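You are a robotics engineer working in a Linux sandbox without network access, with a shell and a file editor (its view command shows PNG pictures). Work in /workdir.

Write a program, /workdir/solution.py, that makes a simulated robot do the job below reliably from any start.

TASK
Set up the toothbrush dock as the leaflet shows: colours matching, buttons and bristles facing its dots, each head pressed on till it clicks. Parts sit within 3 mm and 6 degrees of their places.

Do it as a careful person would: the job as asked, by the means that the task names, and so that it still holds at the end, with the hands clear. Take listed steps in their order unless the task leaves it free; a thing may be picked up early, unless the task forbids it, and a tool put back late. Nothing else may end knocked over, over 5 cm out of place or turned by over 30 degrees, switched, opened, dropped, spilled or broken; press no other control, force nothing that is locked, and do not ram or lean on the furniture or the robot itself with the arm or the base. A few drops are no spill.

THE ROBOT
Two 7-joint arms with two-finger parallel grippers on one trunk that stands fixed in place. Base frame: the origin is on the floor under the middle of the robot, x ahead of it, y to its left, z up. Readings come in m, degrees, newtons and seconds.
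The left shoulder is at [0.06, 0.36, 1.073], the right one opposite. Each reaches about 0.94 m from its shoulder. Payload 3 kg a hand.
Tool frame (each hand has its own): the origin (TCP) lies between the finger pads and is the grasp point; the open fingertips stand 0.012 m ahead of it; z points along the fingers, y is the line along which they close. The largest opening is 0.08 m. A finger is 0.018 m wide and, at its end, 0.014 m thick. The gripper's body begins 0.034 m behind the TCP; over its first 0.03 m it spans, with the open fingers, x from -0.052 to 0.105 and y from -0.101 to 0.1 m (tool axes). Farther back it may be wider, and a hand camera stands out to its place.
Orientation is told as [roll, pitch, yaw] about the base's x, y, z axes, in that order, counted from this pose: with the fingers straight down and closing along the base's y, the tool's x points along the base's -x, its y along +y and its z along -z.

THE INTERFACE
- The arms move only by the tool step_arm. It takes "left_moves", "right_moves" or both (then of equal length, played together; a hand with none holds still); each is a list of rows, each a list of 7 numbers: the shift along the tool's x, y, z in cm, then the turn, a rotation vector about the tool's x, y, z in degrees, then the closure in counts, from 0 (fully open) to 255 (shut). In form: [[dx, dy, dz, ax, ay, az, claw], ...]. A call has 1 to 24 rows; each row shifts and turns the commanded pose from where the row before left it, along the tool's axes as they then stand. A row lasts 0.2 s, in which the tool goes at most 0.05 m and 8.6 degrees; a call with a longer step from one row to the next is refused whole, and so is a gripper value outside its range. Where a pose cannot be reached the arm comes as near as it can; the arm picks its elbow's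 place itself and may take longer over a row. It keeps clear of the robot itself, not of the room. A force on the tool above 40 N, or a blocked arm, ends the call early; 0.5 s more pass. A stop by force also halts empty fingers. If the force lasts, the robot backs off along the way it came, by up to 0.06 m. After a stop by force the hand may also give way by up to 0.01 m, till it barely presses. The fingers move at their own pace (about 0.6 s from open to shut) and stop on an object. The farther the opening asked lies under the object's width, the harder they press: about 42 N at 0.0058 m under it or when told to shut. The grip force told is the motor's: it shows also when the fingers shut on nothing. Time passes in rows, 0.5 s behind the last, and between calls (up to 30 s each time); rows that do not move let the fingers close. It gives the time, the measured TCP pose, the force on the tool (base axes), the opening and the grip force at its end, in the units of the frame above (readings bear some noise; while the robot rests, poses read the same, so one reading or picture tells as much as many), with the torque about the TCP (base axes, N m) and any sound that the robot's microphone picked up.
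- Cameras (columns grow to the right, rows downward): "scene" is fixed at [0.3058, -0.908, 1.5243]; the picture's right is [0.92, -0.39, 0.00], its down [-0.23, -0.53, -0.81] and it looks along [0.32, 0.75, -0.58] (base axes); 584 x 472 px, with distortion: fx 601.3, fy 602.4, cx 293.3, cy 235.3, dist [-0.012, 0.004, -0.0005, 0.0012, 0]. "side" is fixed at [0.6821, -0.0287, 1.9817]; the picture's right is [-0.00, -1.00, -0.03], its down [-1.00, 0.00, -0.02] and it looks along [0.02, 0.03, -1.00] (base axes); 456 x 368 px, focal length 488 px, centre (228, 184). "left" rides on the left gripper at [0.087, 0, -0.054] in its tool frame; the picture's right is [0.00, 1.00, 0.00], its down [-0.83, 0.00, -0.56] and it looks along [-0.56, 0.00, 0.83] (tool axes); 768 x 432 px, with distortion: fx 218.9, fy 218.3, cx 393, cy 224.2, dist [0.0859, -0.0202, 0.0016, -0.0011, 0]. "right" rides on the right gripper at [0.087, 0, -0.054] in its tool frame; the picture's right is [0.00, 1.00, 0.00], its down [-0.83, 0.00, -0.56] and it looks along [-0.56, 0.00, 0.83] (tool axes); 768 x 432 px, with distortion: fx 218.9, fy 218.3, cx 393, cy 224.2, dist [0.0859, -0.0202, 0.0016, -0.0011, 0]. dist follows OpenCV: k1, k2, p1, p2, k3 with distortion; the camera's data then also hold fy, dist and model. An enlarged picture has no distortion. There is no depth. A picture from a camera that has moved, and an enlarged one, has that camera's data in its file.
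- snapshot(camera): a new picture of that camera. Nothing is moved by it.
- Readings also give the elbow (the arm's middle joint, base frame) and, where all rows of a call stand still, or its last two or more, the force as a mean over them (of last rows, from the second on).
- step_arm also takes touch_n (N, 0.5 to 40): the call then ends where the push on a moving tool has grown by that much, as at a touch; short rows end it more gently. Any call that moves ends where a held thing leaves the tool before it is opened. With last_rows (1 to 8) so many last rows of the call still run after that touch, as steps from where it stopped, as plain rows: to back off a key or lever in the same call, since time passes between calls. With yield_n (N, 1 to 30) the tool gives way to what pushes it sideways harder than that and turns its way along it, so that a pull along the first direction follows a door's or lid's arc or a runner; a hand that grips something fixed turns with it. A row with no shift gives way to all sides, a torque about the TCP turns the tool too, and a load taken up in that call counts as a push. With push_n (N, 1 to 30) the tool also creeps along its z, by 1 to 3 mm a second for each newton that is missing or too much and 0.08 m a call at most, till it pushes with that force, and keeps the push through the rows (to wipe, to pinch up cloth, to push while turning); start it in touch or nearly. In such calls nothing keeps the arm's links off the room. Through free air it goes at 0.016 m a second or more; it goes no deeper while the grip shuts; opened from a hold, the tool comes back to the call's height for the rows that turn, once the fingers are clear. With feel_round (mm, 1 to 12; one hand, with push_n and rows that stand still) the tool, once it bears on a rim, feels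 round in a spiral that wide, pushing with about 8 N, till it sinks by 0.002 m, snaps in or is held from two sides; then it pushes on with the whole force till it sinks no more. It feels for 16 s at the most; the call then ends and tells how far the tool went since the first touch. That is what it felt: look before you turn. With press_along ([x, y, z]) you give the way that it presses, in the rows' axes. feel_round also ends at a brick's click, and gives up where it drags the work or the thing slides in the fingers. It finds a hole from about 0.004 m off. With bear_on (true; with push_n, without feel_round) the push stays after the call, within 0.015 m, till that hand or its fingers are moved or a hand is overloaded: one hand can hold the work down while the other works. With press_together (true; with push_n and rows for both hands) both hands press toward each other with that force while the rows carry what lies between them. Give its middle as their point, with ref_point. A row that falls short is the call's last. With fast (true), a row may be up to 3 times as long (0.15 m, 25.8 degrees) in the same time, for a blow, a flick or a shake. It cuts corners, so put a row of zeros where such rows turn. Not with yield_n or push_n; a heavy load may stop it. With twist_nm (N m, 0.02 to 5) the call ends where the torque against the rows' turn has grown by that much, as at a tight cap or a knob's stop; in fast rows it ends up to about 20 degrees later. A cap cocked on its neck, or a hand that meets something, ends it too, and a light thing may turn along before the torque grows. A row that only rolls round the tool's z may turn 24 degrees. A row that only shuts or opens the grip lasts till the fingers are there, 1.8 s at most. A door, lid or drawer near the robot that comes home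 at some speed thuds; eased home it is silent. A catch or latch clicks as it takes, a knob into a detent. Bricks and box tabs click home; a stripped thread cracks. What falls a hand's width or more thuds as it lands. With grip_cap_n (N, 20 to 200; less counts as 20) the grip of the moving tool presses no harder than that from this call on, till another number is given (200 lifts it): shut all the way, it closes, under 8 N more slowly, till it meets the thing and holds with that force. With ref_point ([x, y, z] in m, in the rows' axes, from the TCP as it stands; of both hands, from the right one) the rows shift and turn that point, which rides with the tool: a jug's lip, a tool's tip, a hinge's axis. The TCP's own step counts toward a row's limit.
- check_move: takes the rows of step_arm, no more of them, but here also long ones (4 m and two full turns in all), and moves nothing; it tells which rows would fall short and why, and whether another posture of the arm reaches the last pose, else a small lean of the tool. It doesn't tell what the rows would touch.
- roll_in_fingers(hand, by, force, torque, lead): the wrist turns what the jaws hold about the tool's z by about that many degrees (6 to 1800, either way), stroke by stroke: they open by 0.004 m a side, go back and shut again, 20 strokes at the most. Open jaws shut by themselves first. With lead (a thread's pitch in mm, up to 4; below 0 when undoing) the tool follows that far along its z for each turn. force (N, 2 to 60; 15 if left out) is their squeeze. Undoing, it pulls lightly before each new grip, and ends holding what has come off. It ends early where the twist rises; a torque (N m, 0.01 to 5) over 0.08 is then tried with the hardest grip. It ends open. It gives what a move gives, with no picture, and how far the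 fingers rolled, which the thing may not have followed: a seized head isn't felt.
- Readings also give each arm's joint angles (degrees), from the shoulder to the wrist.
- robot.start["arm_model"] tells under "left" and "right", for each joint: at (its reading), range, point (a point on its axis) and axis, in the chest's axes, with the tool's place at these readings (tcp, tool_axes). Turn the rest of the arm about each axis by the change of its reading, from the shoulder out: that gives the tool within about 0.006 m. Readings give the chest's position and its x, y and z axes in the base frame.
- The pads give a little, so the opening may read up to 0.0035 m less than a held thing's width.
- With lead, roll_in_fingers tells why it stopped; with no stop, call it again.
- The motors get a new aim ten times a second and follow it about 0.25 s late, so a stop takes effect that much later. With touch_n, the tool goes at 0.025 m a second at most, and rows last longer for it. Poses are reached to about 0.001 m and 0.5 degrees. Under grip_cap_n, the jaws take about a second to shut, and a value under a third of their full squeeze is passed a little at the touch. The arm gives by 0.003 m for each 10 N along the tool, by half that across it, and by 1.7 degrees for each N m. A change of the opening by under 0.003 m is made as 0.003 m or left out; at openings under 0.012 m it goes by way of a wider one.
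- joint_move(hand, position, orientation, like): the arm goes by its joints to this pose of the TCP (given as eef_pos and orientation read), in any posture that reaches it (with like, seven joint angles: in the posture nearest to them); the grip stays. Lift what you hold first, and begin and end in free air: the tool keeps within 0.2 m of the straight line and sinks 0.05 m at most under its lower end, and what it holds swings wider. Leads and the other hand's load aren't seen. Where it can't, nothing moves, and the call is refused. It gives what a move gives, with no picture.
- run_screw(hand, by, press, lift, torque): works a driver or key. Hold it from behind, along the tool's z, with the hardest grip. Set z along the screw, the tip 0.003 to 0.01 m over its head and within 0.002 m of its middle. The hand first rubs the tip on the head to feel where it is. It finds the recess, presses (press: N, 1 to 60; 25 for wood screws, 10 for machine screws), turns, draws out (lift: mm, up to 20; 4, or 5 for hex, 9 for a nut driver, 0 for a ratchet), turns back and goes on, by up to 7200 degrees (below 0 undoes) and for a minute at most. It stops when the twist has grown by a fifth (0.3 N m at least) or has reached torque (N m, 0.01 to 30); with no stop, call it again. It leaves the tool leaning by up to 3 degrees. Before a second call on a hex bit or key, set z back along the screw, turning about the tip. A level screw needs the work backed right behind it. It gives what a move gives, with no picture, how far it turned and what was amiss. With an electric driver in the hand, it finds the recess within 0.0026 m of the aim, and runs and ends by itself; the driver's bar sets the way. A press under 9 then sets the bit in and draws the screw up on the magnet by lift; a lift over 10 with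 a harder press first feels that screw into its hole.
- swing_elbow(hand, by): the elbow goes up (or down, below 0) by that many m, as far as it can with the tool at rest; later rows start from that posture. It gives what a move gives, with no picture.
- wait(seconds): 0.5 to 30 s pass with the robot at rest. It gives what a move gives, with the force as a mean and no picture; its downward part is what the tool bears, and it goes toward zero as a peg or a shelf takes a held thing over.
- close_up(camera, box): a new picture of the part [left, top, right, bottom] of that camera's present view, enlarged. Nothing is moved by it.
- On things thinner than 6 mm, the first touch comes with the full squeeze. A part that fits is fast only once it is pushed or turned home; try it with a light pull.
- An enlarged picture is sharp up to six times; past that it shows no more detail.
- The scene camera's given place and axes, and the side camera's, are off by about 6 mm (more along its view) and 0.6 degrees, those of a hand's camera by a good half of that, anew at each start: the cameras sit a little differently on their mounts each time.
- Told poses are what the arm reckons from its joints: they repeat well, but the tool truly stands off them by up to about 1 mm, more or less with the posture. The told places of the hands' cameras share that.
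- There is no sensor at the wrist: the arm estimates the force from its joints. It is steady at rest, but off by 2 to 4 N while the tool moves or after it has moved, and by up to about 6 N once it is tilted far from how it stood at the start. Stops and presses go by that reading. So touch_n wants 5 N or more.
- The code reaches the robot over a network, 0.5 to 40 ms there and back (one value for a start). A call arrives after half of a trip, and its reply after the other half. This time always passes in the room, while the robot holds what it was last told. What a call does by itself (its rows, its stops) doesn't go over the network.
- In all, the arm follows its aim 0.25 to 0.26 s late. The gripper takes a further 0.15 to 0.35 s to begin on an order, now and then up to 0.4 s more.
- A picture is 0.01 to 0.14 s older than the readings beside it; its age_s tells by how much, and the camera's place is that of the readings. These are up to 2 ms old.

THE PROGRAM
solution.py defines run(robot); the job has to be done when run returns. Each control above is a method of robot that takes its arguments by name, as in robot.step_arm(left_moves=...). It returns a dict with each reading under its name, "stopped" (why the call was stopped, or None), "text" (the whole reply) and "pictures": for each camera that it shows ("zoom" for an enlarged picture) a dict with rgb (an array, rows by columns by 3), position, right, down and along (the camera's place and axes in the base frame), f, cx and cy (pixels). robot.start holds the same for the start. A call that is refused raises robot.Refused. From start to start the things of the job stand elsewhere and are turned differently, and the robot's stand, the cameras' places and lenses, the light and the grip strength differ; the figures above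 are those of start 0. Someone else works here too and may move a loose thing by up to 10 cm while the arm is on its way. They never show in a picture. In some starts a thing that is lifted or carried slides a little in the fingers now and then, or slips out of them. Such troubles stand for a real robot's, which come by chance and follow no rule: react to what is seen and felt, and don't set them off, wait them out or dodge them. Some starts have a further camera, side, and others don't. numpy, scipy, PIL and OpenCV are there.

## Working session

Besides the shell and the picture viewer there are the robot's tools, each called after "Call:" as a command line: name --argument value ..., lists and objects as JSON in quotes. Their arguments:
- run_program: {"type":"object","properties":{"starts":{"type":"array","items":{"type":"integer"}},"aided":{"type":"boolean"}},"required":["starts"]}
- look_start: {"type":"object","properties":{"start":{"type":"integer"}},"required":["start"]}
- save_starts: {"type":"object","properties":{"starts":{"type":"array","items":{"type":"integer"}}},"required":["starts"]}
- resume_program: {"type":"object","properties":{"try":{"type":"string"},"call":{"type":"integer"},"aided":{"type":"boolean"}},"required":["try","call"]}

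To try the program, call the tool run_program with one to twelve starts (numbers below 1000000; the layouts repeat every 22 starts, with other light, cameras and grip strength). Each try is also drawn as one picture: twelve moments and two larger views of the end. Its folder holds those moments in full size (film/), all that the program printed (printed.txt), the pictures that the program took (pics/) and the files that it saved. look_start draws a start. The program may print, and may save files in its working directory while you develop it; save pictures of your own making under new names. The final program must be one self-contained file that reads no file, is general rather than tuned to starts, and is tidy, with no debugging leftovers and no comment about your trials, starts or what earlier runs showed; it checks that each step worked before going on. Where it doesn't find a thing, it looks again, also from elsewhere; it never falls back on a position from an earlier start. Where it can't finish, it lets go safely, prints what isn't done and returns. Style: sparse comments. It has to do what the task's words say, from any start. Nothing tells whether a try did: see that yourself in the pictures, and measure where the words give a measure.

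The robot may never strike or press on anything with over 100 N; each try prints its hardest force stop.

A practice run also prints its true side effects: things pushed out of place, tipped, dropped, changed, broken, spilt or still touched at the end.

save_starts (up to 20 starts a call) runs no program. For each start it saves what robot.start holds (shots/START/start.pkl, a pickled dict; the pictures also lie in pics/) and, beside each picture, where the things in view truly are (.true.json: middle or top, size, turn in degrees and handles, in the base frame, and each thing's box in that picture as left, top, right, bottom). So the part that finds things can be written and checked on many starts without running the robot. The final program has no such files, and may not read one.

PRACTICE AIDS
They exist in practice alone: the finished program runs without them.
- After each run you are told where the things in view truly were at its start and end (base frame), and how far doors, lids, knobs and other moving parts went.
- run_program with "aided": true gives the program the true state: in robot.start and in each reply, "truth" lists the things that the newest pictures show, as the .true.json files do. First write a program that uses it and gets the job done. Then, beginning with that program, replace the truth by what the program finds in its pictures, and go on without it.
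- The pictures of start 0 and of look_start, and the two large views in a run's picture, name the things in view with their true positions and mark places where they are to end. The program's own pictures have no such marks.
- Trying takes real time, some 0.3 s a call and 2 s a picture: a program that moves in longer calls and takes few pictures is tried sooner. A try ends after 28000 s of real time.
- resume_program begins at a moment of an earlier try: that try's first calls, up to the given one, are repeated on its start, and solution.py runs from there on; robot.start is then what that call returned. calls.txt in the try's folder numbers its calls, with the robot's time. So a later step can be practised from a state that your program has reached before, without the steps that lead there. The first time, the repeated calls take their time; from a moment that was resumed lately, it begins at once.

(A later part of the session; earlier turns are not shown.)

```bash
cd /workdir; d=$(ls -d runs/* | tail -1); echo $d; sed "s/'size': \[[^]]*\], //g; s/'name': //g; s/: the force on the tool changed.*//" $d/printed.txt | cut -c1-230 | tail -n +18; cp $d/film.png pics/a.png
```

```text
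runs/008_start7
left 13  t=52.8 [0.5954, 0.0467, 0.9304] [-0.2, 0.1, 40.0] F [0.7, 0.1, -2.0] w 0.08 0.1 q [10, 23, 22, 111, -11, 48, 78] 
left 8  t=54.9 [0.5955, 0.0474, 0.8803] [0.0, -27.9, -0.1] F [-0.2, 0.0, 0.5] w 0.08 0.0 q [22, 24, 6, 123, -60, 17, 83] 
left 8  t=57.0 [0.5754, 0.0873, 0.9607] [-0.2, 19.9, -0.1] F [-0.3, 0.1, -1.5] w 0.08 0.0 q [-3, 26, 32, 102, -4, 74, 30] 
left 11  t=59.8 [0.4998, 0.3504, 1.0504] [-0.3, 0.1, 0.0] F [-0.8, -0.5, -0.6] w 0.08 0.0 q [-18, -18, 19, 140, 7, 57, -4] 
left 18  t=63.9 [0.657, 0.0234, 0.9697] [-0.2, 0.0, -116.9] F [0.9, 1.1, -1.9] w 0.0336 0.0 q [2, 34, 34, 91, -21, 61, -75] 
left 7  t=65.8 [0.657, 0.0232, 0.8098] [-0.2, 0.0, -116.8] F [-1.0, 0.6, -0.5] w 0.0336 0.1 q [6, 48, 28, 93, -28, 46, -71] 
left 2  t=66.7 [0.6569, 0.0232, 0.8101] [-0.2, 0.0, -116.8] F [-1.1, 0.5, -0.4] w 0.0336 0.0 q [6, 48, 28, 93, -28, 46, -71] 
left 3 {'touch_n': 8} t=69.0 [0.6567, 0.0231, 0.7692] [-0.2, 0.0, -116.8] F [-0.2, 0.4, 0.3] w 0.0336 0.1 q [7, 52, 26, 91, -30, 44, -70] 
left 1  t=70.1 [0.6569, 0.0235, 0.7691] [-0.2, 0.0, -116.7] F [0.1, 1.7, 0.2] w 0.0264 36.6 q [7, 52, 26, 91, -30, 44, -70] 
left 3  t=71.2 [0.6572, 0.0235, 0.8093] [-0.6, 0.1, -116.8] F [-0.2, -0.3, -10.0] w 0.0264 37.6 q [6, 48, 27, 92, -28, 47, -71] 
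left 18  t=75.3 [0.5938, -0.0362, 0.8103] [0.0, -0.2, -0.4] F [2.4, 0.6, -9.8] w 0.0264 36.9 q [31, 41, 6, 100, -7, 40, 40] 
{'toothbrush dock', 'centre': [0.6, -0.012, 0.796], 'yaw': 90.0, 'tilt': 0, 'foot_top_z': [0.781, 0.812]}
left 3 {'touch_n': 12} t=77.8 [0.5937, -0.0361, 0.7691] [0.0, 0.0, 0.1] F [-1.9, 3.9, -0.4] w 0.0264 37.1 q [31, 46, 6, 98, -7, 36, 41] 
      err mm [-0.3 -0.5  4.1] deg [0.  0.  0.1]
left 1  t=79.6 [0.5935, -0.0362, 0.7696] [-0.1, -0.1, 0.0] F [0.8, -0.1, 0.5] w 0.0344 0.1 q [31, 45, 6, 98, -7, 36, 41] 
left 8  t=81.7 [0.5937, -0.0357, 0.9709] [-0.1, 0.0, 0.0] F [1.2, 0.9, -1.0] w 0.0344 0.1 q [30, 26, 8, 98, -4, 56, 39] 
{'toothbrush dock', 'centre': [0.6, -0.012, 0.755], 'yaw': 90.0, 'tilt': 0, 'foot_top_z': [0.74, 0.77]}
left 4  t=83.0 [0.5942, -0.0359, 1.0308] [0.0, 0.0, 0.0] F [0.6, 0.4, -0.3] w 0.0344 0.0 q [29, 22, 8, 94, -4, 64, 39] 
left 14  t=86.3 [0.7436, 0.2982, 1.0005] [-0.1, 0.3, 22.8] F [-0.1, 0.1, -0.8] w 0.0344 0.0 q [8, 28, -4, 90, 2, 63, 27] 
left 4  t=87.6 [0.7442, 0.2984, 0.9202] [0.0, 0.3, 22.8] F [-1.2, -1.2, -0.8] w 0.0344 0.0 q [8, 33, -3, 93, 3, 54, 26] 
left 3  t=88.7 [0.7441, 0.2977, 0.8617] [0.0, 0.3, 22.8] F [-1.1, 0.9, -1.9] w 0.0344 0.1 q [8, 39, -3, 94, 3, 48, 26] 
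left 1  t=89.8 [0.744, 0.2977, 0.8617] [-0.1, 0.3, 22.8] F [-1.2, 0.9, -1.9] w 0.0222 37.0 q [8, 39, -3, 94, 3, 48, 26] 
left 3  t=90.9 [0.7437, 0.2978, 0.8992] [0.0, 0.3, 22.8] F [1.4, 1.6, -3.3] w 0.0222 37.4 q [8, 35, -3, 94, 3, 51, 26] 
left 6  t=92.6 [0.744, 0.2978, 1.0243] [0.0, 0.3, 22.8] F [-0.5, -0.7, -1.3] w 0.0222 37.3 q [8, 27, -4, 88, 2, 66, 27] 
left 16  t=96.3 [0.669, 0.0953, 1.0247] [-0.3, 0.0, -78.4] F [-0.8, -0.2, -0.5] w 0.0222 37.6 q [10, 23, 16, 94, -7, 64, -51] 
left 16  t=100.0 [0.5933, -0.1087, 1.0251] [-0.1, -0.2, -179.8] F [-2.9, 0.6, -3.9] w 0.0222 36.8 q [17, 36, 33, 80, -20, 70, -128] 
left 6  t=101.7 [0.5931, -0.1082, 0.8998] [-0.1, -0.1, 179.7] F [-0.3, 0.3, -3.4] w 0.0222 36.7 q [18, 44, 30, 86, -24, 57, -126] 
{'blue toothbrush handle', 'centre': [0.593, -0.108, 0.858], 'yaw': 90.0, 'tilt': 0, 'foot_top_z': [0.784, 0.931]}
left 3 {'touch_n': 8} t=104.2 [0.5938, -0.1086, 0.864] [-0.1, 0.0, 179.7] F [-1.6, 2.0, -0.7] w 0.0222 36.9 q [18, 47, 29, 86, -26, 54, -125] stopped in row 3 (left hand)
      err mm [-0.2 -0.6  9. ] deg [ 0.1 -0.  -0.3]
left 1  t=105.3 [0.5937, -0.1086, 0.864] [-0.1, 0.0, 179.7] F [-2.0, 1.7, -0.8] w 0.0362 0.0 q [18, 47, 29, 86, -26, 54, -125] 
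left 3  t=106.4 [0.5941, -0.1082, 0.92] [-0.1, 0.0, 179.7] F [0.1, -0.2, -0.9] w 0.0362 0.1 q [17, 42, 31, 86, -24, 59, -126] 
RES {'blue toothbrush handle', 'centre': [0.594, -0.109, 0.822], 'yaw': 90.0, 'tilt': 0, 'foot_top_z': [0.748, 0.895]} [ 0.594 -0.108]
left 5  t=107.9 [0.5939, -0.1087, 1.0294] [-0.1, 0.0, 179.7] F [-1.3, -1.2, -0.7] w 0.0362 0.0 q [17, 36, 34, 79, -20, 71, -128] 
left 21  t=112.6 [0.6557, 0.1916, 1.0002] [0.0, 0.3, -42.0] F [-0.9, -1.9, -2.3] w 0.0362 0.1 q [7, 16, 10, 108, -4, 56, -24] 
left 4  t=113.9 [0.6557, 0.1912, 0.92] [0.0, 0.3, -42.1] F [0.1, -1.8, -1.2] w 0.0362 0.1 q [7, 23, 9, 111, -5, 47, -23] 
left 3  t=115.0 [0.6559, 0.1908, 0.8624] [0.0, 0.4, -42.1] F [0.9, 0.0, -2.3] w 0.0362 0.1 q [8, 29, 9, 112, -7, 40, -22] 
left 1  t=116.3 [0.6558, 0.1908, 0.8625] [0.1, 0.3, -42.1] F [0.8, -0.1, -2.2] w 0.022 37.0 q [8, 29, 9, 112, -7, 40, -22] 
left 3  t=117.4 [0.6553, 0.1908, 0.8999] [0.0, 0.3, -42.1] F [-0.3, -1.0, -1.8] w 0.022 37.2 q [7, 25, 9, 112, -6, 44, -22] 
left 6  t=119.1 [0.6556, 0.1907, 1.0248] [0.0, 0.4, -42.1] F [1.6, -0.9, -2.6] w 0.022 36.5 q [6, 15, 10, 106, -3, 60, -24] 
left 21  t=123.8 [0.5937, -0.0599, 1.0241] [0.2, -0.2, -179.7] F [0.2, 0.4, -2.3] w 0.022 37.7 q [11, 29, 33, 90, -17, 66, -132] 
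left 6  t=125.5 [0.5937, -0.0599, 0.8997] [0.1, -0.1, -179.7] F [-2.0, 0.7, -2.0] w 0.022 37.1 q [13, 38, 30, 96, -22, 53, -128] 
{'pink toothbrush handle', 'centre': [0.593, -0.06, 0.857], 'yaw': 91.0, 'tilt': 0, 'foot_top_z': [0.783, 0.931]}
left 3 {'touch_n': 8} t=128.0 [0.5947, -0.0603, 0.8649] [0.0, -0.1, -180.0] F [0.5, 1.1, -2.2] w 0.022 37.5 q [14, 41, 28, 95, -24, 50, -128] stopped in row 3 (left hand)
      err mm [ 0.7 -0.3  9.9] deg [-0.   0.1 -0. ]
left 1  t=129.1 [0.5946, -0.0603, 0.8648] [0.0, -0.1, -180.0] F [0.5, 1.2, -2.3] w 0.036 0.1 q [14, 41, 28, 95, -24, 50, -128] 
left 3  t=130.2 [0.5938, -0.06, 0.9191] [0.0, -0.1, -180.0] F [0.3, -0.3, -1.6] w 0.036 0.0 q [12, 36, 31, 95, -22, 55, -129] 
RES {'pink toothbrush handle', 'centre': [0.594, -0.059, 0.822], 'yaw': 90.0, 'tilt': 0, 'foot_top_z': [0.748, 0.895]} [ 0.594 -0.06 ]
left 5  t=131.8 [0.5938, -0.0598, 1.0294] [0.0, -0.1, -180.0] F [2.1, -1.2, -3.3] w 0.036 0.1 q [11, 29, 34, 90, -17, 67, -132] 
left 15  t=135.3 [0.6677, 0.064, 1.0137] [-0.2, 0.2, -85.9] F [-1.2, -1.0, -1.5] w 0.036 0.1 q [12, 26, 17, 92, -8, 64, -55] 
left 15  t=138.8 [0.7412, 0.1889, 0.9983] [-0.1, 0.0, 8.2] F [-1.3, -1.3, -1.9] w 0.036 0.2 q [14, 31, 0, 85, 0, 64, 22] 
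left 4  t=140.2 [0.7408, 0.189, 0.9183] [-0.1, 0.0, 8.1] F [0.1, -0.7, -2.7] w 0.036 0.0 q [14, 36, 0, 89, 0, 55, 22] 
left 3  t=141.3 [0.7409, 0.189, 0.861] [-0.1, 0.0, 8.1] F [1.8, -2.1, 0.6] w 0.036 0.1 q [14, 41, 0, 90, 0, 49, 22] 
left 1  t=142.4 [0.7409, 0.189, 0.8612] [-0.1, 0.0, 8.1] F [1.8, -2.1, 0.9] w 0.0224 36.6 q [14, 41, 0, 90, 0, 49, 22] 
left 3  t=143.5 [0.7407, 0.1891, 0.8983] [-0.1, 0.0, 8.1] F [-0.2, -1.1, -0.6] w 0.0224 37.2 q [14, 38, 0, 90, 0, 53, 22] 
left 6  t=145.2 [0.7407, 0.189, 1.0236] [-0.1, 0.0, 8.1] F [1.0, -1.1, -2.7] w 0.0224 37.8 q [14, 30, 0, 84, 0, 67, 22] 
left 15  t=148.7 [0.6676, 0.0892, 1.0235] [0.0, -0.2, -85.8] F [0.8, 0.7, -1.8] w 0.0224 37.4 q [10, 23, 16, 95, -7, 63, -58] 
left 15  t=152.2 [0.5944, -0.0114, 1.0236] [0.0, -0.1, -179.6] F [0.6, 1.0, -2.3] w 0.0224 37.0 q [6, 23, 33, 98, -14, 63, -136] 
left 6  t=153.9 [0.5941, -0.0112, 0.8984] [0.0, -0.1, -179.6] F [1.4, -0.8, -1.7] w 0.0224 36.5 q [9, 33, 29, 103, -20, 49, -132] 
{'green toothbrush handle', 'centre': [0.594, -0.011, 0.857], 'yaw': 91.0, 'tilt': 1, 'foot_top_z': [0.783, 0.931]}
left 3 {'touch_n': 8} t=156.3 [0.5946, -0.0119, 0.8633] [0.3, 0.0, -179.6] F [0.8, 0.1, 0.3] w 0.0224 37.1 q [10, 36, 28, 103, -22, 46, -131] stopped in row 2 (left hand)
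      err mm [0.6 0.1 8.3] deg [-0.3 -0.   0.4]
left 1  t=157.4 [0.5938, -0.0114, 0.8633] [0.3, 0.0, -179.6] F [1.2, -0.8, -0.6] w 0.0364 0.1 q [10, 36, 28, 104, -22, 45, -131] 
left 3  t=158.5 [0.5936, -0.0121, 0.9196] [0.3, 0.0, -179.6] F [0.4, 0.2, -1.7] w 0.0364 0.0 q [8, 31, 30, 103, -19, 51, -133] 
RES {'green toothbrush handle', 'centre': [0.593, -0.012, 0.822], 'yaw': 91.0, 'tilt': 0, 'foot_top_z': [0.748, 0.895]} [ 0.594 -0.012]
left 5  t=160.0 [0.5934, -0.0117, 1.0297] [-0.2, 0.1, 179.9] F [1.1, -1.2, -2.9] w 0.0364 0.1 q [6, 23, 34, 98, -14, 64, -136] 
left 18  t=164.1 [0.6265, 0.1447, 1.015] [0.0, 0.3, -66.3] F [0.7, 0.0, 0.2] w 0.0364 0.1 q [6, 14, 16, 110, -5, 57, -42] 
left 18  t=168.2 [0.6594, 0.3004, 1.0001] [0.3, -0.1, 48.0] F [-1.0, -0.6, -2.0] w 0.0364 0.1 q [6, 13, 0, 112, 0, 55, 54] 
left 4  t=169.5 [0.6596, 0.3011, 0.9202] [0.3, -0.2, 47.9] F [1.1, -1.8, -1.5] w 0.0364 0.0 q [6, 20, 0, 115, 0, 45, 54] 
left 3  t=170.6 [0.6591, 0.3017, 0.8628] [0.3, -0.2, 47.9] F [-0.4, -0.3, -2.3] w 0.0364 0.2 q [6, 26, 0, 116, 0, 38, 54] 
left 1  t=171.7 [0.6597, 0.3015, 0.8633] [0.2, -0.2, 47.9] F [-0.5, -0.3, -2.0] w 0.022 36.7 q [6, 26, 0, 116, 0, 38, 54] 
left 3  t=172.8 [0.6594, 0.3013, 0.9007] [0.3, -0.1, 47.9] F [1.2, -1.2, -4.2] w 0.022 37.5 q [6, 22, 0, 116, 0, 43, 54] 
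left 6  t=174.6 [0.6594, 0.3004, 1.0259] [0.3, -0.1, 47.9] F [0.6, 0.4, -2.0] w 0.022 37.2 q [6, 12, 0, 110, 0, 58, 54] 
left 18  t=178.7 [0.6264, 0.1677, 1.0242] [0.1, 0.3, -65.9] F [-1.5, -0.4, -3.4] w 0.022 36.8 q [6, 11, 14, 111, -4, 58, -45] 
left 18  t=182.8 [0.5939, 0.0357, 1.0239] [-0.4, 0.0, -179.9] F [-1.1, 0.1, -2.1] w 0.022 37.2 q [5, 18, 29, 105, -10, 60, -142] 
left 6  t=184.5 [0.594, 0.0362, 0.8989] [-0.3, 0.0, 179.6] F [-1.0, -1.5, -1.1] w 0.022 37.0 q [7, 28, 26, 110, -17, 46, -138] 
{'orange toothbrush handle', 'centre': [0.595, 0.037, 0.856], 'yaw': 90.0, 'tilt': 1, 'foot_top_z': [0.782, 0.929]}
left 3 {'touch_n': 8} t=186.0 [0.5947, 0.0362, 0.887] [-0.4, 0.0, 179.6] F [1.0, -1.1, -1.2] w 0.022 37.2 q [7, 29, 26, 110, -18, 45, -138] stopped in row 2 (left hand)
      err mm [ 0.7  0.2 32. ] deg [ 0.4 -0.  -0.4]
left 1  t=187.1 [0.5938, 0.0366, 0.887] [-0.4, 0.1, 179.6] F [0.4, 0.0, -1.8] w 0.036 0.0 q [7, 29, 26, 110, -18, 45, -138] 
left 3  t=188.2 [0.5932, 0.0361, 0.9194] [-0.4, 0.1, 179.6] F [0.4, -0.7, -2.8] w 0.036 0.1 q [6, 26, 27, 110, -16, 48, -139] 
RES {'orange toothbrush handle', 'centre': [0.593, 0.036, 0.822], 'yaw': 97.0, 'tilt': 1, 'foot_top_z': [0.748, 0.896]} [0.594 0.036]
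left 5  t=189.7 [0.593, 0.0363, 1.03] [0.2, 0.1, -179.9] F [-0.6, -0.3, -2.0] w 0.036 0.0 q [4, 17, 30, 105, -10, 60, -142] 
left 14  t=193.0 [0.5709, 0.1935, 1.0399] [0.2, -0.3, -90.0] F [0.8, 0.8, -1.3] w 0.036 0.0 q [-2, 0, 19, 123, 0, 56, -72] 
left 14  t=197.1 [0.5483, 0.3507, 1.0497] [-0.1, -0.1, -0.1] F [1.0, -0.4, 0.9] w 0.036 0.1 q [-12, -9, 12, 132, 2, 57, -1] 
right 11  t=199.9 [0.724, -0.4715, 0.9599] [-0.1, -11.7, -0.4] F [-0.1, 1.2, -0.7] w 0.0318 0.0 q [-8, 23, -2, 107, 4, 38, -12] 
right 6  t=201.6 [0.724, -0.4711, 0.8195] [-0.1, -11.7, -0.4] F [0.3, -1.4, -0.7] w 0.0318 0.1 q [-8, 38, -1, 107, 6, 23, -14] 
right 2  t=202.6 [0.7237, -0.4714, 0.7901] [-0.1, -11.7, -0.4] F [0.2, -0.3, -0.1] w 0.0318 0.1 q [-9, 41, -1, 106, 6, 21, -14] 
right 3 {'touch_n': 6} t=204.1 [0.7237, -0.4707, 0.7724] [-0.1, -11.6, -0.4] F [-0.6, 0.3, -0.2] w 0.0318 0.1 q [-9, 44, 0, 106, 6, 20, -14] stopped in row 2 (right hand)
      err mm [-0.3  0.3 18.9] deg [-0.1   0.4  -0.42]
right 1  t=205.2 [0.7237, -0.4707, 0.7723] [-0.1, -11.7, -0.4] F [-0.6, 0.2, -0.3] w 0.0 28.7 q [-9, 44, 0, 106, 6, 19, -14] 
right 2  t=206.2 [0.7235, -0.4715, 0.7902] [-0.1, -11.7, -0.4] F [0.5, 1.0, -0.4] w 0.0 28.4 q [-9, 41, -1, 106, 6, 21, -14] 
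right 6  t=207.8 [0.723, -0.4712, 0.9297] [-0.1, -11.7, -0.4] F [0.3, 1.1, 0.6] w 0.0 28.7 q [-8, 26, -2, 108, 4, 35, -13] 
right 14  t=211.2 [0.5913, -0.1094, 0.9306] [0.0, -12.3, 30.2] F [0.1, 0.2, 0.6] w 0.0 28.6 q [13, 14, 12, 128, -3, 27, -3] 
right 2  t=212.1 [0.5912, -0.1105, 0.9119] [0.0, -12.3, 30.1] F [0.3, 0.2, 1.6] w 0.0 28.5 q [14, 16, 11, 128, -4, 24, -2] 
      err mm [-2.8 -1.5 -0.1] deg [ 0.15 -0.26  0.1 ]
{'blue marker ring', 'centre': [0.724, -0.471, 0.744], 'yaw': 86.0, 'tilt': 0, 'foot_top_z': [0.74, 0.748]}
right 3 {'touch_n': 8} t=213.3 [0.5924, -0.1096, 0.9085] [0.0, -12.7, 30.1] F [-0.8, 0.6, 1.8] w 0.0 28.9 q [14, 16, 11, 128, -4, 23, -2] stopped in row 1 (right hand)
      err mm [-1.6 -0.6 36.5] deg [ 0.35 -0.61  0.1 ]
right 1  t=214.4 [0.591, -0.1104, 0.9073] [0.3, -12.3, 30.0] F [-0.1, 1.2, 0.7] w 0.032 0.0 q [13, 16, 11, 128, -4, 24, -3] 
right 2  t=215.3 [0.593, -0.1092, 0.9188] [0.3, -12.4, 30.0] F [-0.6, 0.4, -0.6] w 0.032 0.0 q [13, 15, 12, 128, -3, 25, -3] 
RES {'blue marker ring', 'centre': [0.724, -0.471, 0.744], 'yaw': 86.0, 'tilt': 0, 'foot_top_z': [0.74, 0.748]} [0.594, -0.108, 0.822]
right 3  t=216.4 [0.5929, -0.1093, 0.9593] [0.3, -12.4, 30.0] F [-0.5, 1.6, -2.8] w 0.032 0.1 q [12, 11, 12, 127, -2, 30, -4] 
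right 11  t=219.1 [0.7136, -0.3586, 0.959] [0.1, -11.7, -0.1] F [-0.2, 1.9, 0.4] w 0.032 0.0 q [0, 20, 0, 112, 0, 36, 0] 
right 6  t=220.8 [0.7125, -0.3589, 0.8188] [0.1, -11.7, 0.0] F [-0.1, 1.3, 0.1] w 0.032 0.1 q [0, 35, 0, 112, 0, 21, 0] 
right 2  t=221.7 [0.7121, -0.3583, 0.7893] [0.1, -11.7, 0.0] F [-0.4, -0.3, 0.4] w 0.032 0.0 q [0, 39, 0, 112, 0, 18, 0] 
right 3 {'touch_n': 6} t=223.6 [0.7118, -0.3582, 0.7606] [0.0, -11.7, 0.0] F [1.4, 0.7, 4.4] w 0.032 0.6 q [0, 43, 0, 110, 0, 15, 0] 
right 1  t=224.6 [0.7119, -0.3582, 0.7605] [0.0, -11.7, 0.0] F [-0.6, 0.9, 6.1] w 0.0198 37.0 q [0, 43, 0, 110, 0, 15, 0] 
right 3  t=225.7 [0.7123, -0.3583, 0.7896] [0.0, -11.7, 0.0] F [-0.4, 0.0, -0.2] w 0.0198 37.2 q [0, 39, 0, 112, 0, 18, 0] 
right 6  t=227.3 [0.7123, -0.3583, 0.9296] [0.0, -11.7, 0.0] F [-0.2, 0.8, -0.8] w 0.0198 37.0 q [0, 23, 0, 113, 0, 32, 0] 
right 12  t=230.2 [0.5924, -0.0592, 0.9299] [0.4, -11.8, 30.0] F [-0.1, 0.5, -1.6] w 0.0198 37.3 q [17, 17, 12, 122, -6, 29, 3] 
right 2  t=231.2 [0.5927, -0.0594, 0.9112] [0.3, -11.7, 30.0] F [0.4, 0.2, 0.3] w 0.0198 37.7 q [18, 19, 12, 123, -7, 27, 4] 
{'pink marker ring', 'centre': [0.594, -0.059, 0.901], 'yaw': 42.0, 'tilt': 0, 'foot_top_z': [0.897, 0.905]}
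right 3 {'touch_n': 8} t=233.4 [0.5929, -0.0596, 0.8808] [0.3, -12.0, 30.0] F [0.5, -0.3, 0.8] w 0.0198 37.1 q [19, 23, 10, 123, -8, 23, 5] stopped in row 3 (right hand)
      err mm [-1.1 -0.6  8.8] deg [0.25 0.15 0.06]
right 1  t=234.5 [0.593, -0.0595, 0.8808] [0.3, -12.0, 30.0] F [0.6, -0.3, 0.9] w 0.0318 0.1 q [19, 23, 10, 123, -8, 23, 5] 
right 3  t=235.6 [0.5941, -0.0591, 0.9191] [0.3, -11.9, 30.0] F [-0.1, 1.7, 0.3] w 0.0318 0.0 q [18, 18, 12, 122, -6, 28, 4] 
RES {'pink marker ring', 'centre': [0.594, -0.059, 0.87], 'yaw': 42.0, 'tilt': 0, 'foot_top_z': [0.866, 0.874]} [0.594, -0.059, 0.822]
right 3  t=236.7 [0.5939, -0.0588, 0.9592] [0.3, -12.0, 30.0] F [-0.6, 1.2, -0.7] w 0.0318 0.1 q [17, 14, 13, 122, -5, 33, 2] 
right 9  t=239.0 [0.6553, -0.2678, 0.9595] [0.1, 0.1, -0.1] F [-0.8, 1.0, 0.1] w 0.0318 0.0 q [7, 16, 2, 114, -1, 50, 9] 
right 6  t=240.7 [0.6551, -0.2676, 0.819] [0.1, 0.0, 0.0] F [-0.1, 0.5, 0.7] w 0.0318 0.0 q [7, 31, 2, 116, -2, 34, 10] 
right 2  t=241.6 [0.6552, -0.2682, 0.7893] [0.1, 0.0, 0.0] F [-0.3, 1.4, -0.9] w 0.0318 0.0 q [7, 35, 2, 115, -2, 30, 10] 
right 3 {'touch_n': 6} t=243.6 [0.6551, -0.2675, 0.759] [0.1, 0.0, 0.0] F [-0.6, 0.6, 1.3] w 0.0318 0.0 q [7, 39, 2, 113, -2, 28, 10] 
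< truncated lines 126-144 >
... [0.6206, -0.322, 0.9298] [-0.2, -0.1, -0.1] F [0.6, 1.4, -0.6] w 0.0196 37.1 q [3, 13, 0, 124, 0, 43, 4] 
right 13  t=270.9 [0.5929, 0.0361, 0.9298] [-0.3, -0.3, 30.1] F [-1.1, 0.8, -0.5] w 0.0196 36.8 q [25, 29, 14, 100, -9, 52, 12] 
right 2  t=271.8 [0.5933, 0.0357, 0.9117] [-0.3, -0.3, 30.0] F [0.5, 0.4, 0.1] w 0.0196 37.1 q [25, 31, 13, 100, -9, 50, 12] 
{'orange marker ring', 'centre': [0.593, 0.035, 0.902], 'yaw': -152.0, 'tilt': 0, 'foot_top_z': [0.898, 0.906]}
right 3 {'touch_n': 8} t=274.0 [0.5936, 0.036, 0.8798] [-0.3, -0.3, 30.0] F [0.6, 0.7, 1.1] w 0.0196 36.9 q [25, 34, 13, 101, -10, 46, 13] stopped in row 2 (right hand)
      err mm [0.6 0.  7.8] deg [-0.11 -0.41 -0.  ]
right 1  t=274.9 [0.5935, 0.0359, 0.8797] [-0.3, -0.3, 30.0] F [0.6, 0.3, 0.2] w 0.0316 0.0 q [25, 34, 13, 101, -10, 46, 13] 
right 3  t=276.0 [0.5926, 0.0355, 0.9198] [0.1, -0.1, 30.0] F [1.8, -0.6, -0.4] w 0.0316 0.1 q [25, 30, 13, 100, -9, 51, 12] 
RES {'orange marker ring', 'centre': [0.593, 0.035, 0.87], 'yaw': -152.0, 'tilt': 0, 'foot_top_z': [0.866, 0.874]} [0.593, 0.036, 0.822]
right 3  t=277.1 [0.5935, 0.0353, 0.9592] [0.1, -0.1, 30.0] F [-1.3, 1.0, -1.4] w 0.0316 0.0 q [24, 27, 14, 99, -8, 55, 11] 
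right 13  t=280.2 [0.773, -0.2694, 0.9883] [-0.2, 0.5, -20.3] F [0.4, 0.3, -0.3] w 0.0256 0.0 q [8, 35, -1, 80, 1, 66, 27] 
right 5  t=281.8 [0.772, -0.2687, 0.8677] [-0.2, 0.4, -20.2] F [-0.3, 0.6, -0.3] w 0.0256 0.0 q [8, 44, -1, 84, 1, 53, 27] 
right 3  t=282.9 [0.7723, -0.2688, 0.8207] [-0.2, 0.4, -20.2] F [-0.4, 0.1, 0.2] w 0.0256 0.1 q [8, 48, -1, 84, 1, 49, 27] 
right 1  t=284.0 [0.7724, -0.2685, 0.8218] [-0.1, 0.4, -20.2] F [0.3, 0.9, 0.8] w 0.0116 37.2 q [8, 48, -1, 84, 1, 49, 27] 
right 5  t=285.5 [0.772, -0.2688, 0.8585] [-0.2, 0.4, -20.2] F [0.3, 1.2, -0.2] w 0.0116 37.4 q [8, 44, -1, 84, 1, 52, 27] 
right 8  t=287.6 [0.7733, -0.2689, 1.0436] [-0.1, 0.2, -20.2] F [0.0, -0.3, -1.8] w 0.0116 37.1 q [8, 33, -1, 75, 1, 72, 27] 
right 16  t=291.3 [0.6837, -0.1885, 1.044] [0.2, 0.1, 79.7] F [0.7, -1.3, 0.4] w 0.0116 36.8 q [2, 19, 15, 98, -5, 64, -61] 
right 16  t=295.0 [0.5947, -0.1092, 1.0443] [-0.2, -0.1, 179.7] F [0.3, -0.6, 1.1] w 0.0116 36.9 q [-3, 10, 29, 111, -5, 60, -151] 
right 4  t=296.3 [0.5941, -0.1087, 0.9789] [-0.1, -0.1, -179.8] F [0.4, 0.2, 1.1] w 0.0116 36.1 q [-2, 15, 28, 116, -9, 52, -149] 
[{'brush head', 'centre': [0.593, -0.109, 0.949], 'yaw': 90.0, 'tilt': 1, 'foot_top_z': [0.906, 0.992]}]
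right 3 {'touch_n': 8} t=297.7 [0.5944, -0.1084, 0.9674] [-0.1, -0.2, -179.8] F [0.5, -0.8, -0.2] w 0.0116 37.5 q [-2, 16, 28, 116, -9, 50, -149] stopped in row 1 (right hand)
      err mm [ 0.4 -0.4 32.4] deg [0.1 0.2 0.2]
right 3  t=298.8 [0.5943, -0.1083, 0.9658] [-0.1, -0.1, -179.8] F [-0.1, -0.1, 0.6] w 0.0116 37.7 q [-2, 16, 28, 116, -9, 50, -149] 
right 3  t=299.9 [0.5945, -0.1083, 0.9638] [-0.1, -0.1, -179.8] F [0.7, -0.1, 0.6] w 0.0116 36.9 q [-2, 16, 28, 116, -10, 50, -148] 
right 3  t=301.1 [0.5943, -0.1082, 0.9621] [-0.1, -0.1, -179.8] F [-0.1, 0.2, 0.4] w 0.0116 37.4 q [-2, 16, 28, 116, -10, 50, -148] 
right 3  t=302.1 [0.5945, -0.1082, 0.961] [-0.2, -0.1, -179.8] F [0.3, 0.2, 3.4] w 0.0116 37.0 q [-2, 16, 28, 116, -10, 50, -148] 
right 3  t=303.2 [0.5948, -0.1081, 0.9603] [-0.2, 0.0, -179.8] F [0.9, -0.2, 5.4] w 0.0116 36.6 q [-2, 16, 28, 116, -10, 49, -148] 
right 1  t=304.8 [0.5947, -0.1082, 0.9602] [-0.1, -0.2, -179.8] F [0.5, -0.2, 1.0] w 0.0256 0.1 q [-2, 17, 28, 116, -10, 50, -148] 
right 3  t=305.9 [0.5938, -0.1087, 0.9909] [-0.2, -0.1, -179.8] F [-0.2, 0.8, -0.5] w 0.0256 0.1 q [-2, 14, 29, 115, -8, 53, -150] 
RES [{'brush head', 'centre': [0.596, -0.108, 0.93], 'yaw': 90.0, 'tilt': 1, 'foot_top_z': [0.887, 0.973]}] {'blue toothbrush handle', 'centre': [0.593, -0.108, 0.822], 'yaw': 91.0, 'tilt': 0, 'foot_top_z': [0.748, 0.895]}
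right 2  t=306.8 [0.5937, -0.1087, 1.0003] [-0.1, -0.2, -179.8] F [0.8, -0.7, -1.5] w 0.0256 0.1 q [-2, 13, 29, 115, -7, 54, -150] 
right 13  t=309.9 [0.6833, -0.2124, 0.9956] [-0.1, -0.1, 97.2] F [-0.4, 1.9, -1.2] w 0.0256 0.0 q [0, 20, 14, 103, -6, 57, -80] 
right 13  t=313.0 [0.7725, -0.3174, 0.9906] [0.0, 0.0, 14.9] F [0.2, 0.7, 0.4] w 0.0256 0.1 q [4, 34, 0, 82, 0, 64, -12] 
right 5  t=314.5 [0.7727, -0.3177, 0.8708] [0.0, 0.0, 15.0] F [-0.2, 1.3, 0.2] w 0.0256 0.1 q [4, 42, 0, 86, 0, 52, -12] 
right 3  t=315.6 [0.7722, -0.3175, 0.8241] [0.0, 0.0, 15.0] F [0.9, 0.2, -0.2] w 0.0256 0.0 q [4, 47, 0, 86, 0, 48, -12] 
right 1  t=316.7 [0.7721, -0.3175, 0.8241] [0.0, 0.0, 15.0] F [1.1, 0.1, -0.5] w 0.0116 36.9 q [4, 47, 0, 86, 0, 48, -12] 
right 5  t=318.2 [0.7725, -0.3172, 0.8604] [0.0, 0.1, 15.0] F [1.1, 0.5, -1.7] w 0.0116 36.7 q [4, 43, 0, 86, 0, 51, -12] 
right 8  t=320.3 [0.7721, -0.3176, 1.0462] [0.0, 0.0, 15.0] F [-0.3, 0.6, -0.4] w 0.0116 37.7 q [4, 32, 0, 77, 0, 71, -12] 
right 13  t=323.4 [0.6837, -0.1881, 1.0457] [0.1, -0.1, 97.3] F [0.9, -0.1, -0.5] w 0.0116 36.8 q [2, 19, 15, 98, -5, 64, -79] 
right 13  t=326.5 [0.5938, -0.0588, 1.0457] [-0.2, -0.2, 179.5] F [1.3, -0.7, -1.6] w 0.0116 36.8 q [2, 14, 29, 106, -7, 62, -145] 
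right 4  t=327.8 [0.594, -0.0584, 0.9811] [0.0, 0.1, 180.0] F [-1.0, 0.3, 0.2] w 0.0116 37.4 q [3, 18, 28, 110, -11, 54, -143] 
[{'brush head', 'centre': [0.596, -0.108, 0.93], 'yaw': 90.0, 'tilt': 1, 'foot_top_z': [0.887, 0.973]}, {'brush head', 'centre': [0.593, -0.059, 0.949], 'yaw': 90.0, 'tilt': 0, 'foot_top_z': [0.906, 0.992]}]
right 3 {'touch_n': 8} t=329.2 [0.5942, -0.058, 0.9698] [0.0, 0.1, 179.9] F [0.4, -0.2, -0.7] w 0.0116 37.1 q [4, 20, 28, 111, -11, 52, -143] stopped in row 1 (right hand)
      err mm [ 0.2  1.  34.8] deg [-0.  -0.1 -0.1]
right 3  t=330.4 [0.5942, -0.059, 0.9683] [0.0, 0.1, 179.9] F [0.3, 0.4, -0.1] w 0.0116 36.9 q [3, 20, 28, 111, -11, 52, -143] 
right 3  t=331.4 [0.5941, -0.0591, 0.9663] [0.0, 0.1, 179.9] F [0.3, -0.2, -0.3] w 0.0116 36.7 q [4, 20, 28, 111, -12, 52, -143] 
right 3  t=332.6 [0.5943, -0.059, 0.9641] [0.0, 0.1, 180.0] F [0.1, 0.2, 0.7] w 0.0116 36.1 q [4, 20, 28, 111, -12, 52, -143] 
right 3  t=333.7 [0.5942, -0.059, 0.9632] [0.0, 0.2, 180.0] F [0.3, 0.3, 4.6] w 0.0116 36.9 q [4, 20, 28, 111, -12, 51, -143] 
right 3  t=334.8 [0.5948, -0.059, 0.9622] [0.0, 0.2, 180.0] F [0.9, 0.4, 7.1] w 0.0116 36.9 q [4, 20, 28, 111, -12, 51, -143] 
right 1  t=336.3 [0.5946, -0.059, 0.9622] [0.0, 0.1, 180.0] F [0.8, 1.4, 2.9] w 0.0256 0.0 q [4, 20, 28, 111, -12, 51, -143] 
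right 3  t=337.4 [0.594, -0.0594, 0.9903] [0.0, 0.1, 179.9] F [0.8, 0.4, -1.4] w 0.0256 0.0 q [3, 18, 28, 110, -10, 55, -144] 
RES [{'brush head', 'centre': [0.596, -0.06, 0.93], 'yaw': 90.0, 'tilt': 0, 'foot_top_z': [0.887, 0.973]}] {'pink toothbrush handle', 'centre': [0.594, -0.06, 0.822], 'yaw': 90.0, 'tilt': 0, 'foot_top_z': [0.748, 0.895]}
right 2  t=338.3 [0.5937, -0.0601, 1.0006] [0.0, 0.1, 180.0] F [1.4, 0.8, -1.4] w 0.0256 0.1 q [3, 17, 29, 110, -10, 56, -144] 
right 22  t=343.2 [0.7719, -0.3666, 0.9898] [0.2, 0.1, 34.7] F [0.4, 1.2, 0.1] w 0.0256 0.1 q [0, 34, 0, 82, 0, 64, -35] 
right 5  t=344.7 [0.7722, -0.3664, 0.8699] [0.2, 0.1, 34.8] F [0.5, 0.0, 0.6] w 0.0256 0.0 q [-1, 42, 0, 86, 0, 52, -35] 
right 3  t=345.8 [0.772, -0.3667, 0.8229] [0.2, 0.1, 34.8] F [0.1, -0.2, -0.4] w 0.0256 0.0 q [-1, 47, 0, 86, 0, 48, -35] 
right 1  t=346.9 [0.7719, -0.3667, 0.823] [0.2, 0.1, 34.8] F [0.0, 0.1, -0.4] w 0.0116 37.3 q [-1, 47, 0, 86, 0, 48, -35] 
right 5  t=348.4 [0.7722, -0.3668, 0.8599] [0.2, 0.1, 34.8] F [-0.2, 0.6, -1.0] w 0.0104 37.1 q [-1, 43, 0, 86, 0, 51, -35] 
right 8  t=350.5 [0.7722, -0.3661, 1.0451] [0.2, 0.1, 34.8] F [0.5, 0.2, 1.1] w 0.0104 37.0 q [-1, 31, 1, 78, 0, 71, -35] 
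right 22  t=355.4 [0.5931, -0.0129, 1.0453] [-0.3, -0.1, 179.7] F [1.9, 0.5, -1.1] w 0.0104 36.8 q [6, 18, 30, 100, -10, 64, -140] 
right 4  t=356.8 [0.5935, -0.012, 0.9859] [-0.4, 0.3, 179.7] F [-0.1, -0.5, 12.9] w 0.0104 37.5 q [7, 22, 29, 104, -13, 56, -138] 
      err mm [0.5 0.  5.9] deg [ 0.4 -0.3 -0.3]
[{'brush head', 'centre': [0.596, -0.108, 0.93], 'yaw': 90.0, 'tilt': 1, 'foot_top_z': [0.887, 0.973]}, {'brush head', 'centre': [0.595, -0.06, 0.93], 'yaw': 90.0, 'tilt': 0, 'foot_top_z': [0.887, 0.973]}, {'brush head', 'centre':
right 3 {'touch_n': 8} t=357.8 [0.5935, -0.0121, 0.9857] [-0.4, 0.4, 179.7] F [-0.4, 0.3, 2.9] w 0.0104 36.4 q [7, 22, 29, 105, -13, 56, -138] stopped in row 1 (right hand)
      err mm [ 0.5 -0.1 50.7] deg [ 0.4 -0.4 -0.3]
right 3  t=358.9 [0.5936, -0.0128, 0.986] [-0.1, -0.1, 179.7] F [-0.6, 1.5, 4.5] w 0.0104 37.4 q [7, 22, 29, 104, -13, 57, -139] 
right 3  t=360.0 [0.594, -0.0123, 0.9858] [-0.2, -0.1, 179.7] F [-0.7, 0.1, 7.8] w 0.0104 36.6 q [7, 23, 29, 104, -13, 56, -139] 
      err mm [ 0.5 -0.2  4.1] deg [-0.2  0.5 -0. ]
right 3  t=361.1 [0.5938, -0.0124, 0.9858] [-0.2, 0.1, 179.7] F [-0.9, 0.2, 11.1] w 0.0104 36.6 q [7, 22, 29, 104, -13, 56, -138] 
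      err mm [ 0.3 -0.3  6.1] deg [-0.2  0.3 -0. ]
right 3  t=362.2 [0.594, -0.0122, 0.9857] [-0.2, 0.1, 179.7] F [-1.0, 0.0, 15.1] w 0.0104 37.3 q [7, 22, 29, 104, -13, 56, -138] 
      err mm [ 0.5 -0.1  8. ] deg [-0.2  0.3 -0. ]
right 3  t=363.3 [0.594, -0.0118, 0.9856] [-0.3, 0.3, 179.7] F [-0.9, -0.2, 18.2] w 0.0104 37.2 q [7, 22, 29, 104, -13, 56, -138] 
      err mm [0.5 0.3 9.9] deg [-0.1  0.1 -0. ]
right 1  t=365.0 [0.5939, -0.0117, 0.9853] [-0.2, 0.3, 179.7] F [-0.7, 1.3, 0.2] w 0.0264 0.0 q [7, 22, 29, 104, -13, 56, -138] 
right 2  t=365.9 [0.5928, -0.0122, 0.9899] [0.0, -0.1, 179.7] F [0.4, 0.8, -1.5] w 0.0264 0.0 q [7, 22, 29, 104, -12, 57, -138] 
RES [{'brush head', 'centre': [0.594, -0.012, 0.932], 'yaw': 89.0, 'tilt': 2, 'foot_top_z': [0.889, 0.976]}] {'green toothbrush handle', 'centre': [0.593, -0.012, 0.822], 'yaw': 91.0, 'tilt': 0, 'foot_top_z': [0.748, 0.895]}
right 2  t=366.8 [0.5927, -0.0125, 1.0002] [0.0, -0.1, 179.7] F [-0.4, -0.6, -1.0] w 0.0264 0.0 q [7, 21, 29, 104, -12, 58, -139] 
right 15  t=370.3 [0.6827, -0.213, 0.9958] [0.6, 0.2, 85.1] F [-1.2, 1.3, -0.4] w 0.0264 0.0 q [3, 20, 11, 102, -5, 58, -69] 
right 15  t=373.9 [0.7735, -0.4127, 0.9903] [-0.3, 0.3, -10.0] F [-0.1, 1.0, -0.5] w 0.0264 0.0 q [1, 34, -7, 81, 4, 65, 4] 
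right 5  t=375.4 [0.7716, -0.4134, 0.8706] [-0.3, 0.3, -9.9] F [0.7, 0.6, 0.1] w 0.0264 0.1 q [1, 43, -6, 86, 5, 52, 3] 
right 3  t=376.5 [0.7713, -0.4138, 0.8231] [-0.3, 0.3, -9.9] F [-0.2, 1.5, -0.3] w 0.0264 0.1 q [0, 47, -6, 85, 5, 48, 3] 
right 1  t=377.6 [0.7713, -0.4137, 0.8231] [-0.3, 0.3, -9.9] F [-0.1, 1.6, -0.2] w 0.0116 36.8 q [0, 47, -6, 85, 5, 48, 3] 
right 5  t=379.1 [0.7721, -0.4138, 0.8609] [-0.3, 0.3, -9.9] F [-0.2, -0.6, -1.6] w 0.0116 37.1 q [0, 44, -6, 86, 5, 51, 3] 
right 8  t=381.2 [0.7735, -0.4124, 1.0457] [-0.3, 0.3, -9.9] F [-0.4, -0.1, -0.6] w 0.0116 37.0 q [1, 32, -7, 76, 3, 72, 4] 
right 15  t=384.7 [0.6831, -0.1883, 1.0448] [0.4, 0.6, 84.9] F [0.0, 0.7, 0.6] w 0.0116 37.2 q [5, 19, 12, 97, -5, 65, -66] 
right 15  t=388.2 [0.5927, 0.0353, 1.0435] [0.1, -0.4, -179.9] F [0.9, -0.7, -0.4] w 0.0116 36.6 q [11, 24, 30, 93, -13, 67, -136] 
right 4  t=389.5 [0.5919, 0.0346, 0.9787] [0.1, -0.4, -180.0] F [-0.8, 0.2, 0.6] w 0.0116 37.2 q [12, 28, 29, 97, -15, 59, -134] 
[{'brush head', 'centre': [0.596, -0.108, 0.93], 'yaw': 90.0, 'tilt': 1, 'foot_top_z': [0.887, 0.973]}, {'brush head', 'centre': [0.595, -0.06, 0.93], 'yaw': 90.0, 'tilt': 0, 'foot_top_z': [0.887, 0.973]}, {'brush head', 'centre':
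right 3 {'touch_n': 8} t=390.9 [0.5928, 0.035, 0.9692] [0.2, -0.4, -179.9] F [-0.7, 1.0, 1.6] w 0.0116 37.0 q [13, 28, 27, 98, -15, 58, -134] stopped in row 1 (right hand)
      err mm [-0.2 -1.  34.2] deg [-0.2  0.4  0.1]
right 3  t=392.0 [0.5927, 0.0345, 0.9692] [0.1, -0.3, -179.9] F [-1.4, 1.2, 4.2] w 0.0116 37.4 q [13, 28, 27, 98, -15, 58, -135] 
right 3  t=393.1 [0.5925, 0.0349, 0.9691] [0.0, -0.2, -179.9] F [-0.3, -0.2, 6.6] w 0.0116 37.4 q [13, 28, 27, 98, -15, 58, -134] 
      err mm [-0.3 -0.1  3.9] deg [ 0.2 -0.2 -0. ]
right 3  t=394.2 [0.5928, 0.0348, 0.9691] [0.0, -0.1, -179.9] F [-1.1, -0.4, 9.7] w 0.0116 36.9 q [13, 28, 27, 98, -15, 57, -134] 
      err mm [ 0.  -0.2  5.9] deg [ 0.2 -0.3 -0. ]
right 3  t=395.3 [0.5932, 0.0355, 0.9691] [0.1, -0.2, -180.0] F [-1.7, -0.3, 13.9] w 0.0116 36.8 q [13, 28, 27, 98, -15, 58, -134] 
      err mm [0.4 0.5 7.9] deg [ 0.1 -0.2 -0.1]
right 3  t=396.4 [0.5928, 0.0358, 0.9691] [0.0, -0.1, -179.9] F [-1.6, 0.1, 17.2] w 0.0116 37.1 q [13, 28, 27, 98, -15, 58, -134] 
      err mm [0.  0.8 9.9] deg [ 0.2 -0.3 -0. ]
right 1  t=398.0 [0.5928, 0.0358, 0.9691] [0.0, -0.1, -180.0] F [-0.4, 0.5, -0.3] w 0.0256 0.1 q [13, 28, 27, 98, -15, 58, -134] 
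    | heard: thud
right 3  t=399.1 [0.5918, 0.0357, 0.9902] [0.4, -0.7, -180.0] F [-0.1, 0.1, -1.8] w 0.0256 0.1 q [13, 27, 28, 96, -14, 61, -135] 
    | heard: thud, thud, thud
RES [] {'orange toothbrush handle', 'centre': [0.594, 0.036, 0.822], 'yaw': 97.0, 'tilt': 0, 'foot_top_z': [0.748, 0.895]}
right 2  t=400.0 [0.5918, 0.0357, 1.0004] [0.4, -0.8, -180.0] F [0.4, 1.0, -1.5] w 0.0256 0.1 q [13, 27, 28, 96, -14, 62, -135] 
right 14  t=403.3 [0.546, -0.1578, 1.0261] [0.1, 0.0, 90.2] F [-1.2, 2.7, -0.2] w 0.0256 0.1 q [6, -1, 17, 126, 0, 54, -68] 
right 14  t=406.6 [0.5001, -0.3501, 1.0513] [-0.1, 0.1, 0.1] F [0.1, 0.8, -0.5] w 0.0256 0.1 q [-9, -17, 10, 140, 3, 57, -2] 
left 12  t=409.5 [0.8264, 0.2397, 0.9199] [-0.2, -27.9, -8.9] F [-1.5, -1.7, -0.6] w 0.04 0.1 q [0, 40, 9, 93, -14, 20, 9] 
left 3  t=410.8 [0.8272, 0.2399, 0.8702] [-0.2, -27.9, -8.9] F [-0.3, -0.8, -0.1] w 0.04 0.1 q [1, 45, 8, 92, -14, 15, 9] 
left 3  t=412.6 [0.8271, 0.2388, 0.8296] [-0.2, -27.9, -8.9] F [-1.7, 1.4, -0.5] w 0.04 0.1 q [2, 50, 6, 90, -15, 12, 10] 
left 1  t=413.7 [0.8272, 0.239, 0.8299] [-0.2, -27.9, -8.9] F [-1.0, 2.0, -1.0] w 0.0256 37.2 q [2, 50, 6, 90, -15, 12, 10] 
left 3  t=414.8 [0.827, 0.2391, 0.8804] [-0.2, -28.1, -8.9] F [-0.8, -0.9, 0.1] w 0.0256 37.1 q [2, 44, 8, 93, -14, 16, 9] 
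left 13  t=417.9 [0.5929, 0.1231, 0.8804] [0.1, -27.9, -90.2] F [0.4, -1.2, -0.9] w 0.0256 37.2 q [-44, 44, 62, 126, -23, 27, -62] 
left 3  t=419.0 [0.5922, 0.084, 0.8677] [0.1, -27.9, -90.1] F [-1.7, -1.1, -1.8] w 0.0256 37.4 q [-36, 45, 58, 124, -24, 24, -58] 
{'sand timer', 'centre': [0.593, 0.084, 0.829], 'yaw': -173.0, 'tilt': 1, 'foot_top_z': [0.784, 0.874]}
left 3 {'touch_n': 8} t=421.4 [0.5934, 0.0836, 0.8321] [0.1, -27.9, -90.1] F [1.2, -0.7, 0.9] w 0.0256 37.3 q [-32, 48, 54, 122, -26, 21, -58] stopped in row 2 (left hand)
      err mm [-0.6 -0.4 12.1] deg [ 0.1  -0.09 -0.05]
left 1  t=422.3 [0.5933, 0.0836, 0.8321] [0.1, -27.9, -90.1] F [1.4, -0.9, 0.4] w 0.0396 0.2 q [-32, 48, 54, 122, -26, 21, -58] 
left 3  t=423.4 [0.5924, 0.1037, 0.8799] [0.1, -27.9, -90.1] F [-1.5, -1.0, 0.8] w 0.0396 0.0 q [-41, 44, 61, 125, -23, 26, -60] 
RES {'sand timer', 'centre': [0.594, 0.084, 0.793], 'yaw': -173.0, 'tilt': 0, 'foot_top_z': [0.748, 0.838]} [0.594 0.084]
left 9  t=425.7 [0.5992, 0.3001, 0.9993] [0.0, -0.3, -60.0] F [0.0, 0.5, -1.6] w 0.0396 0.1 q [-60, 10, 68, 125, -11, 52, -46] 
```

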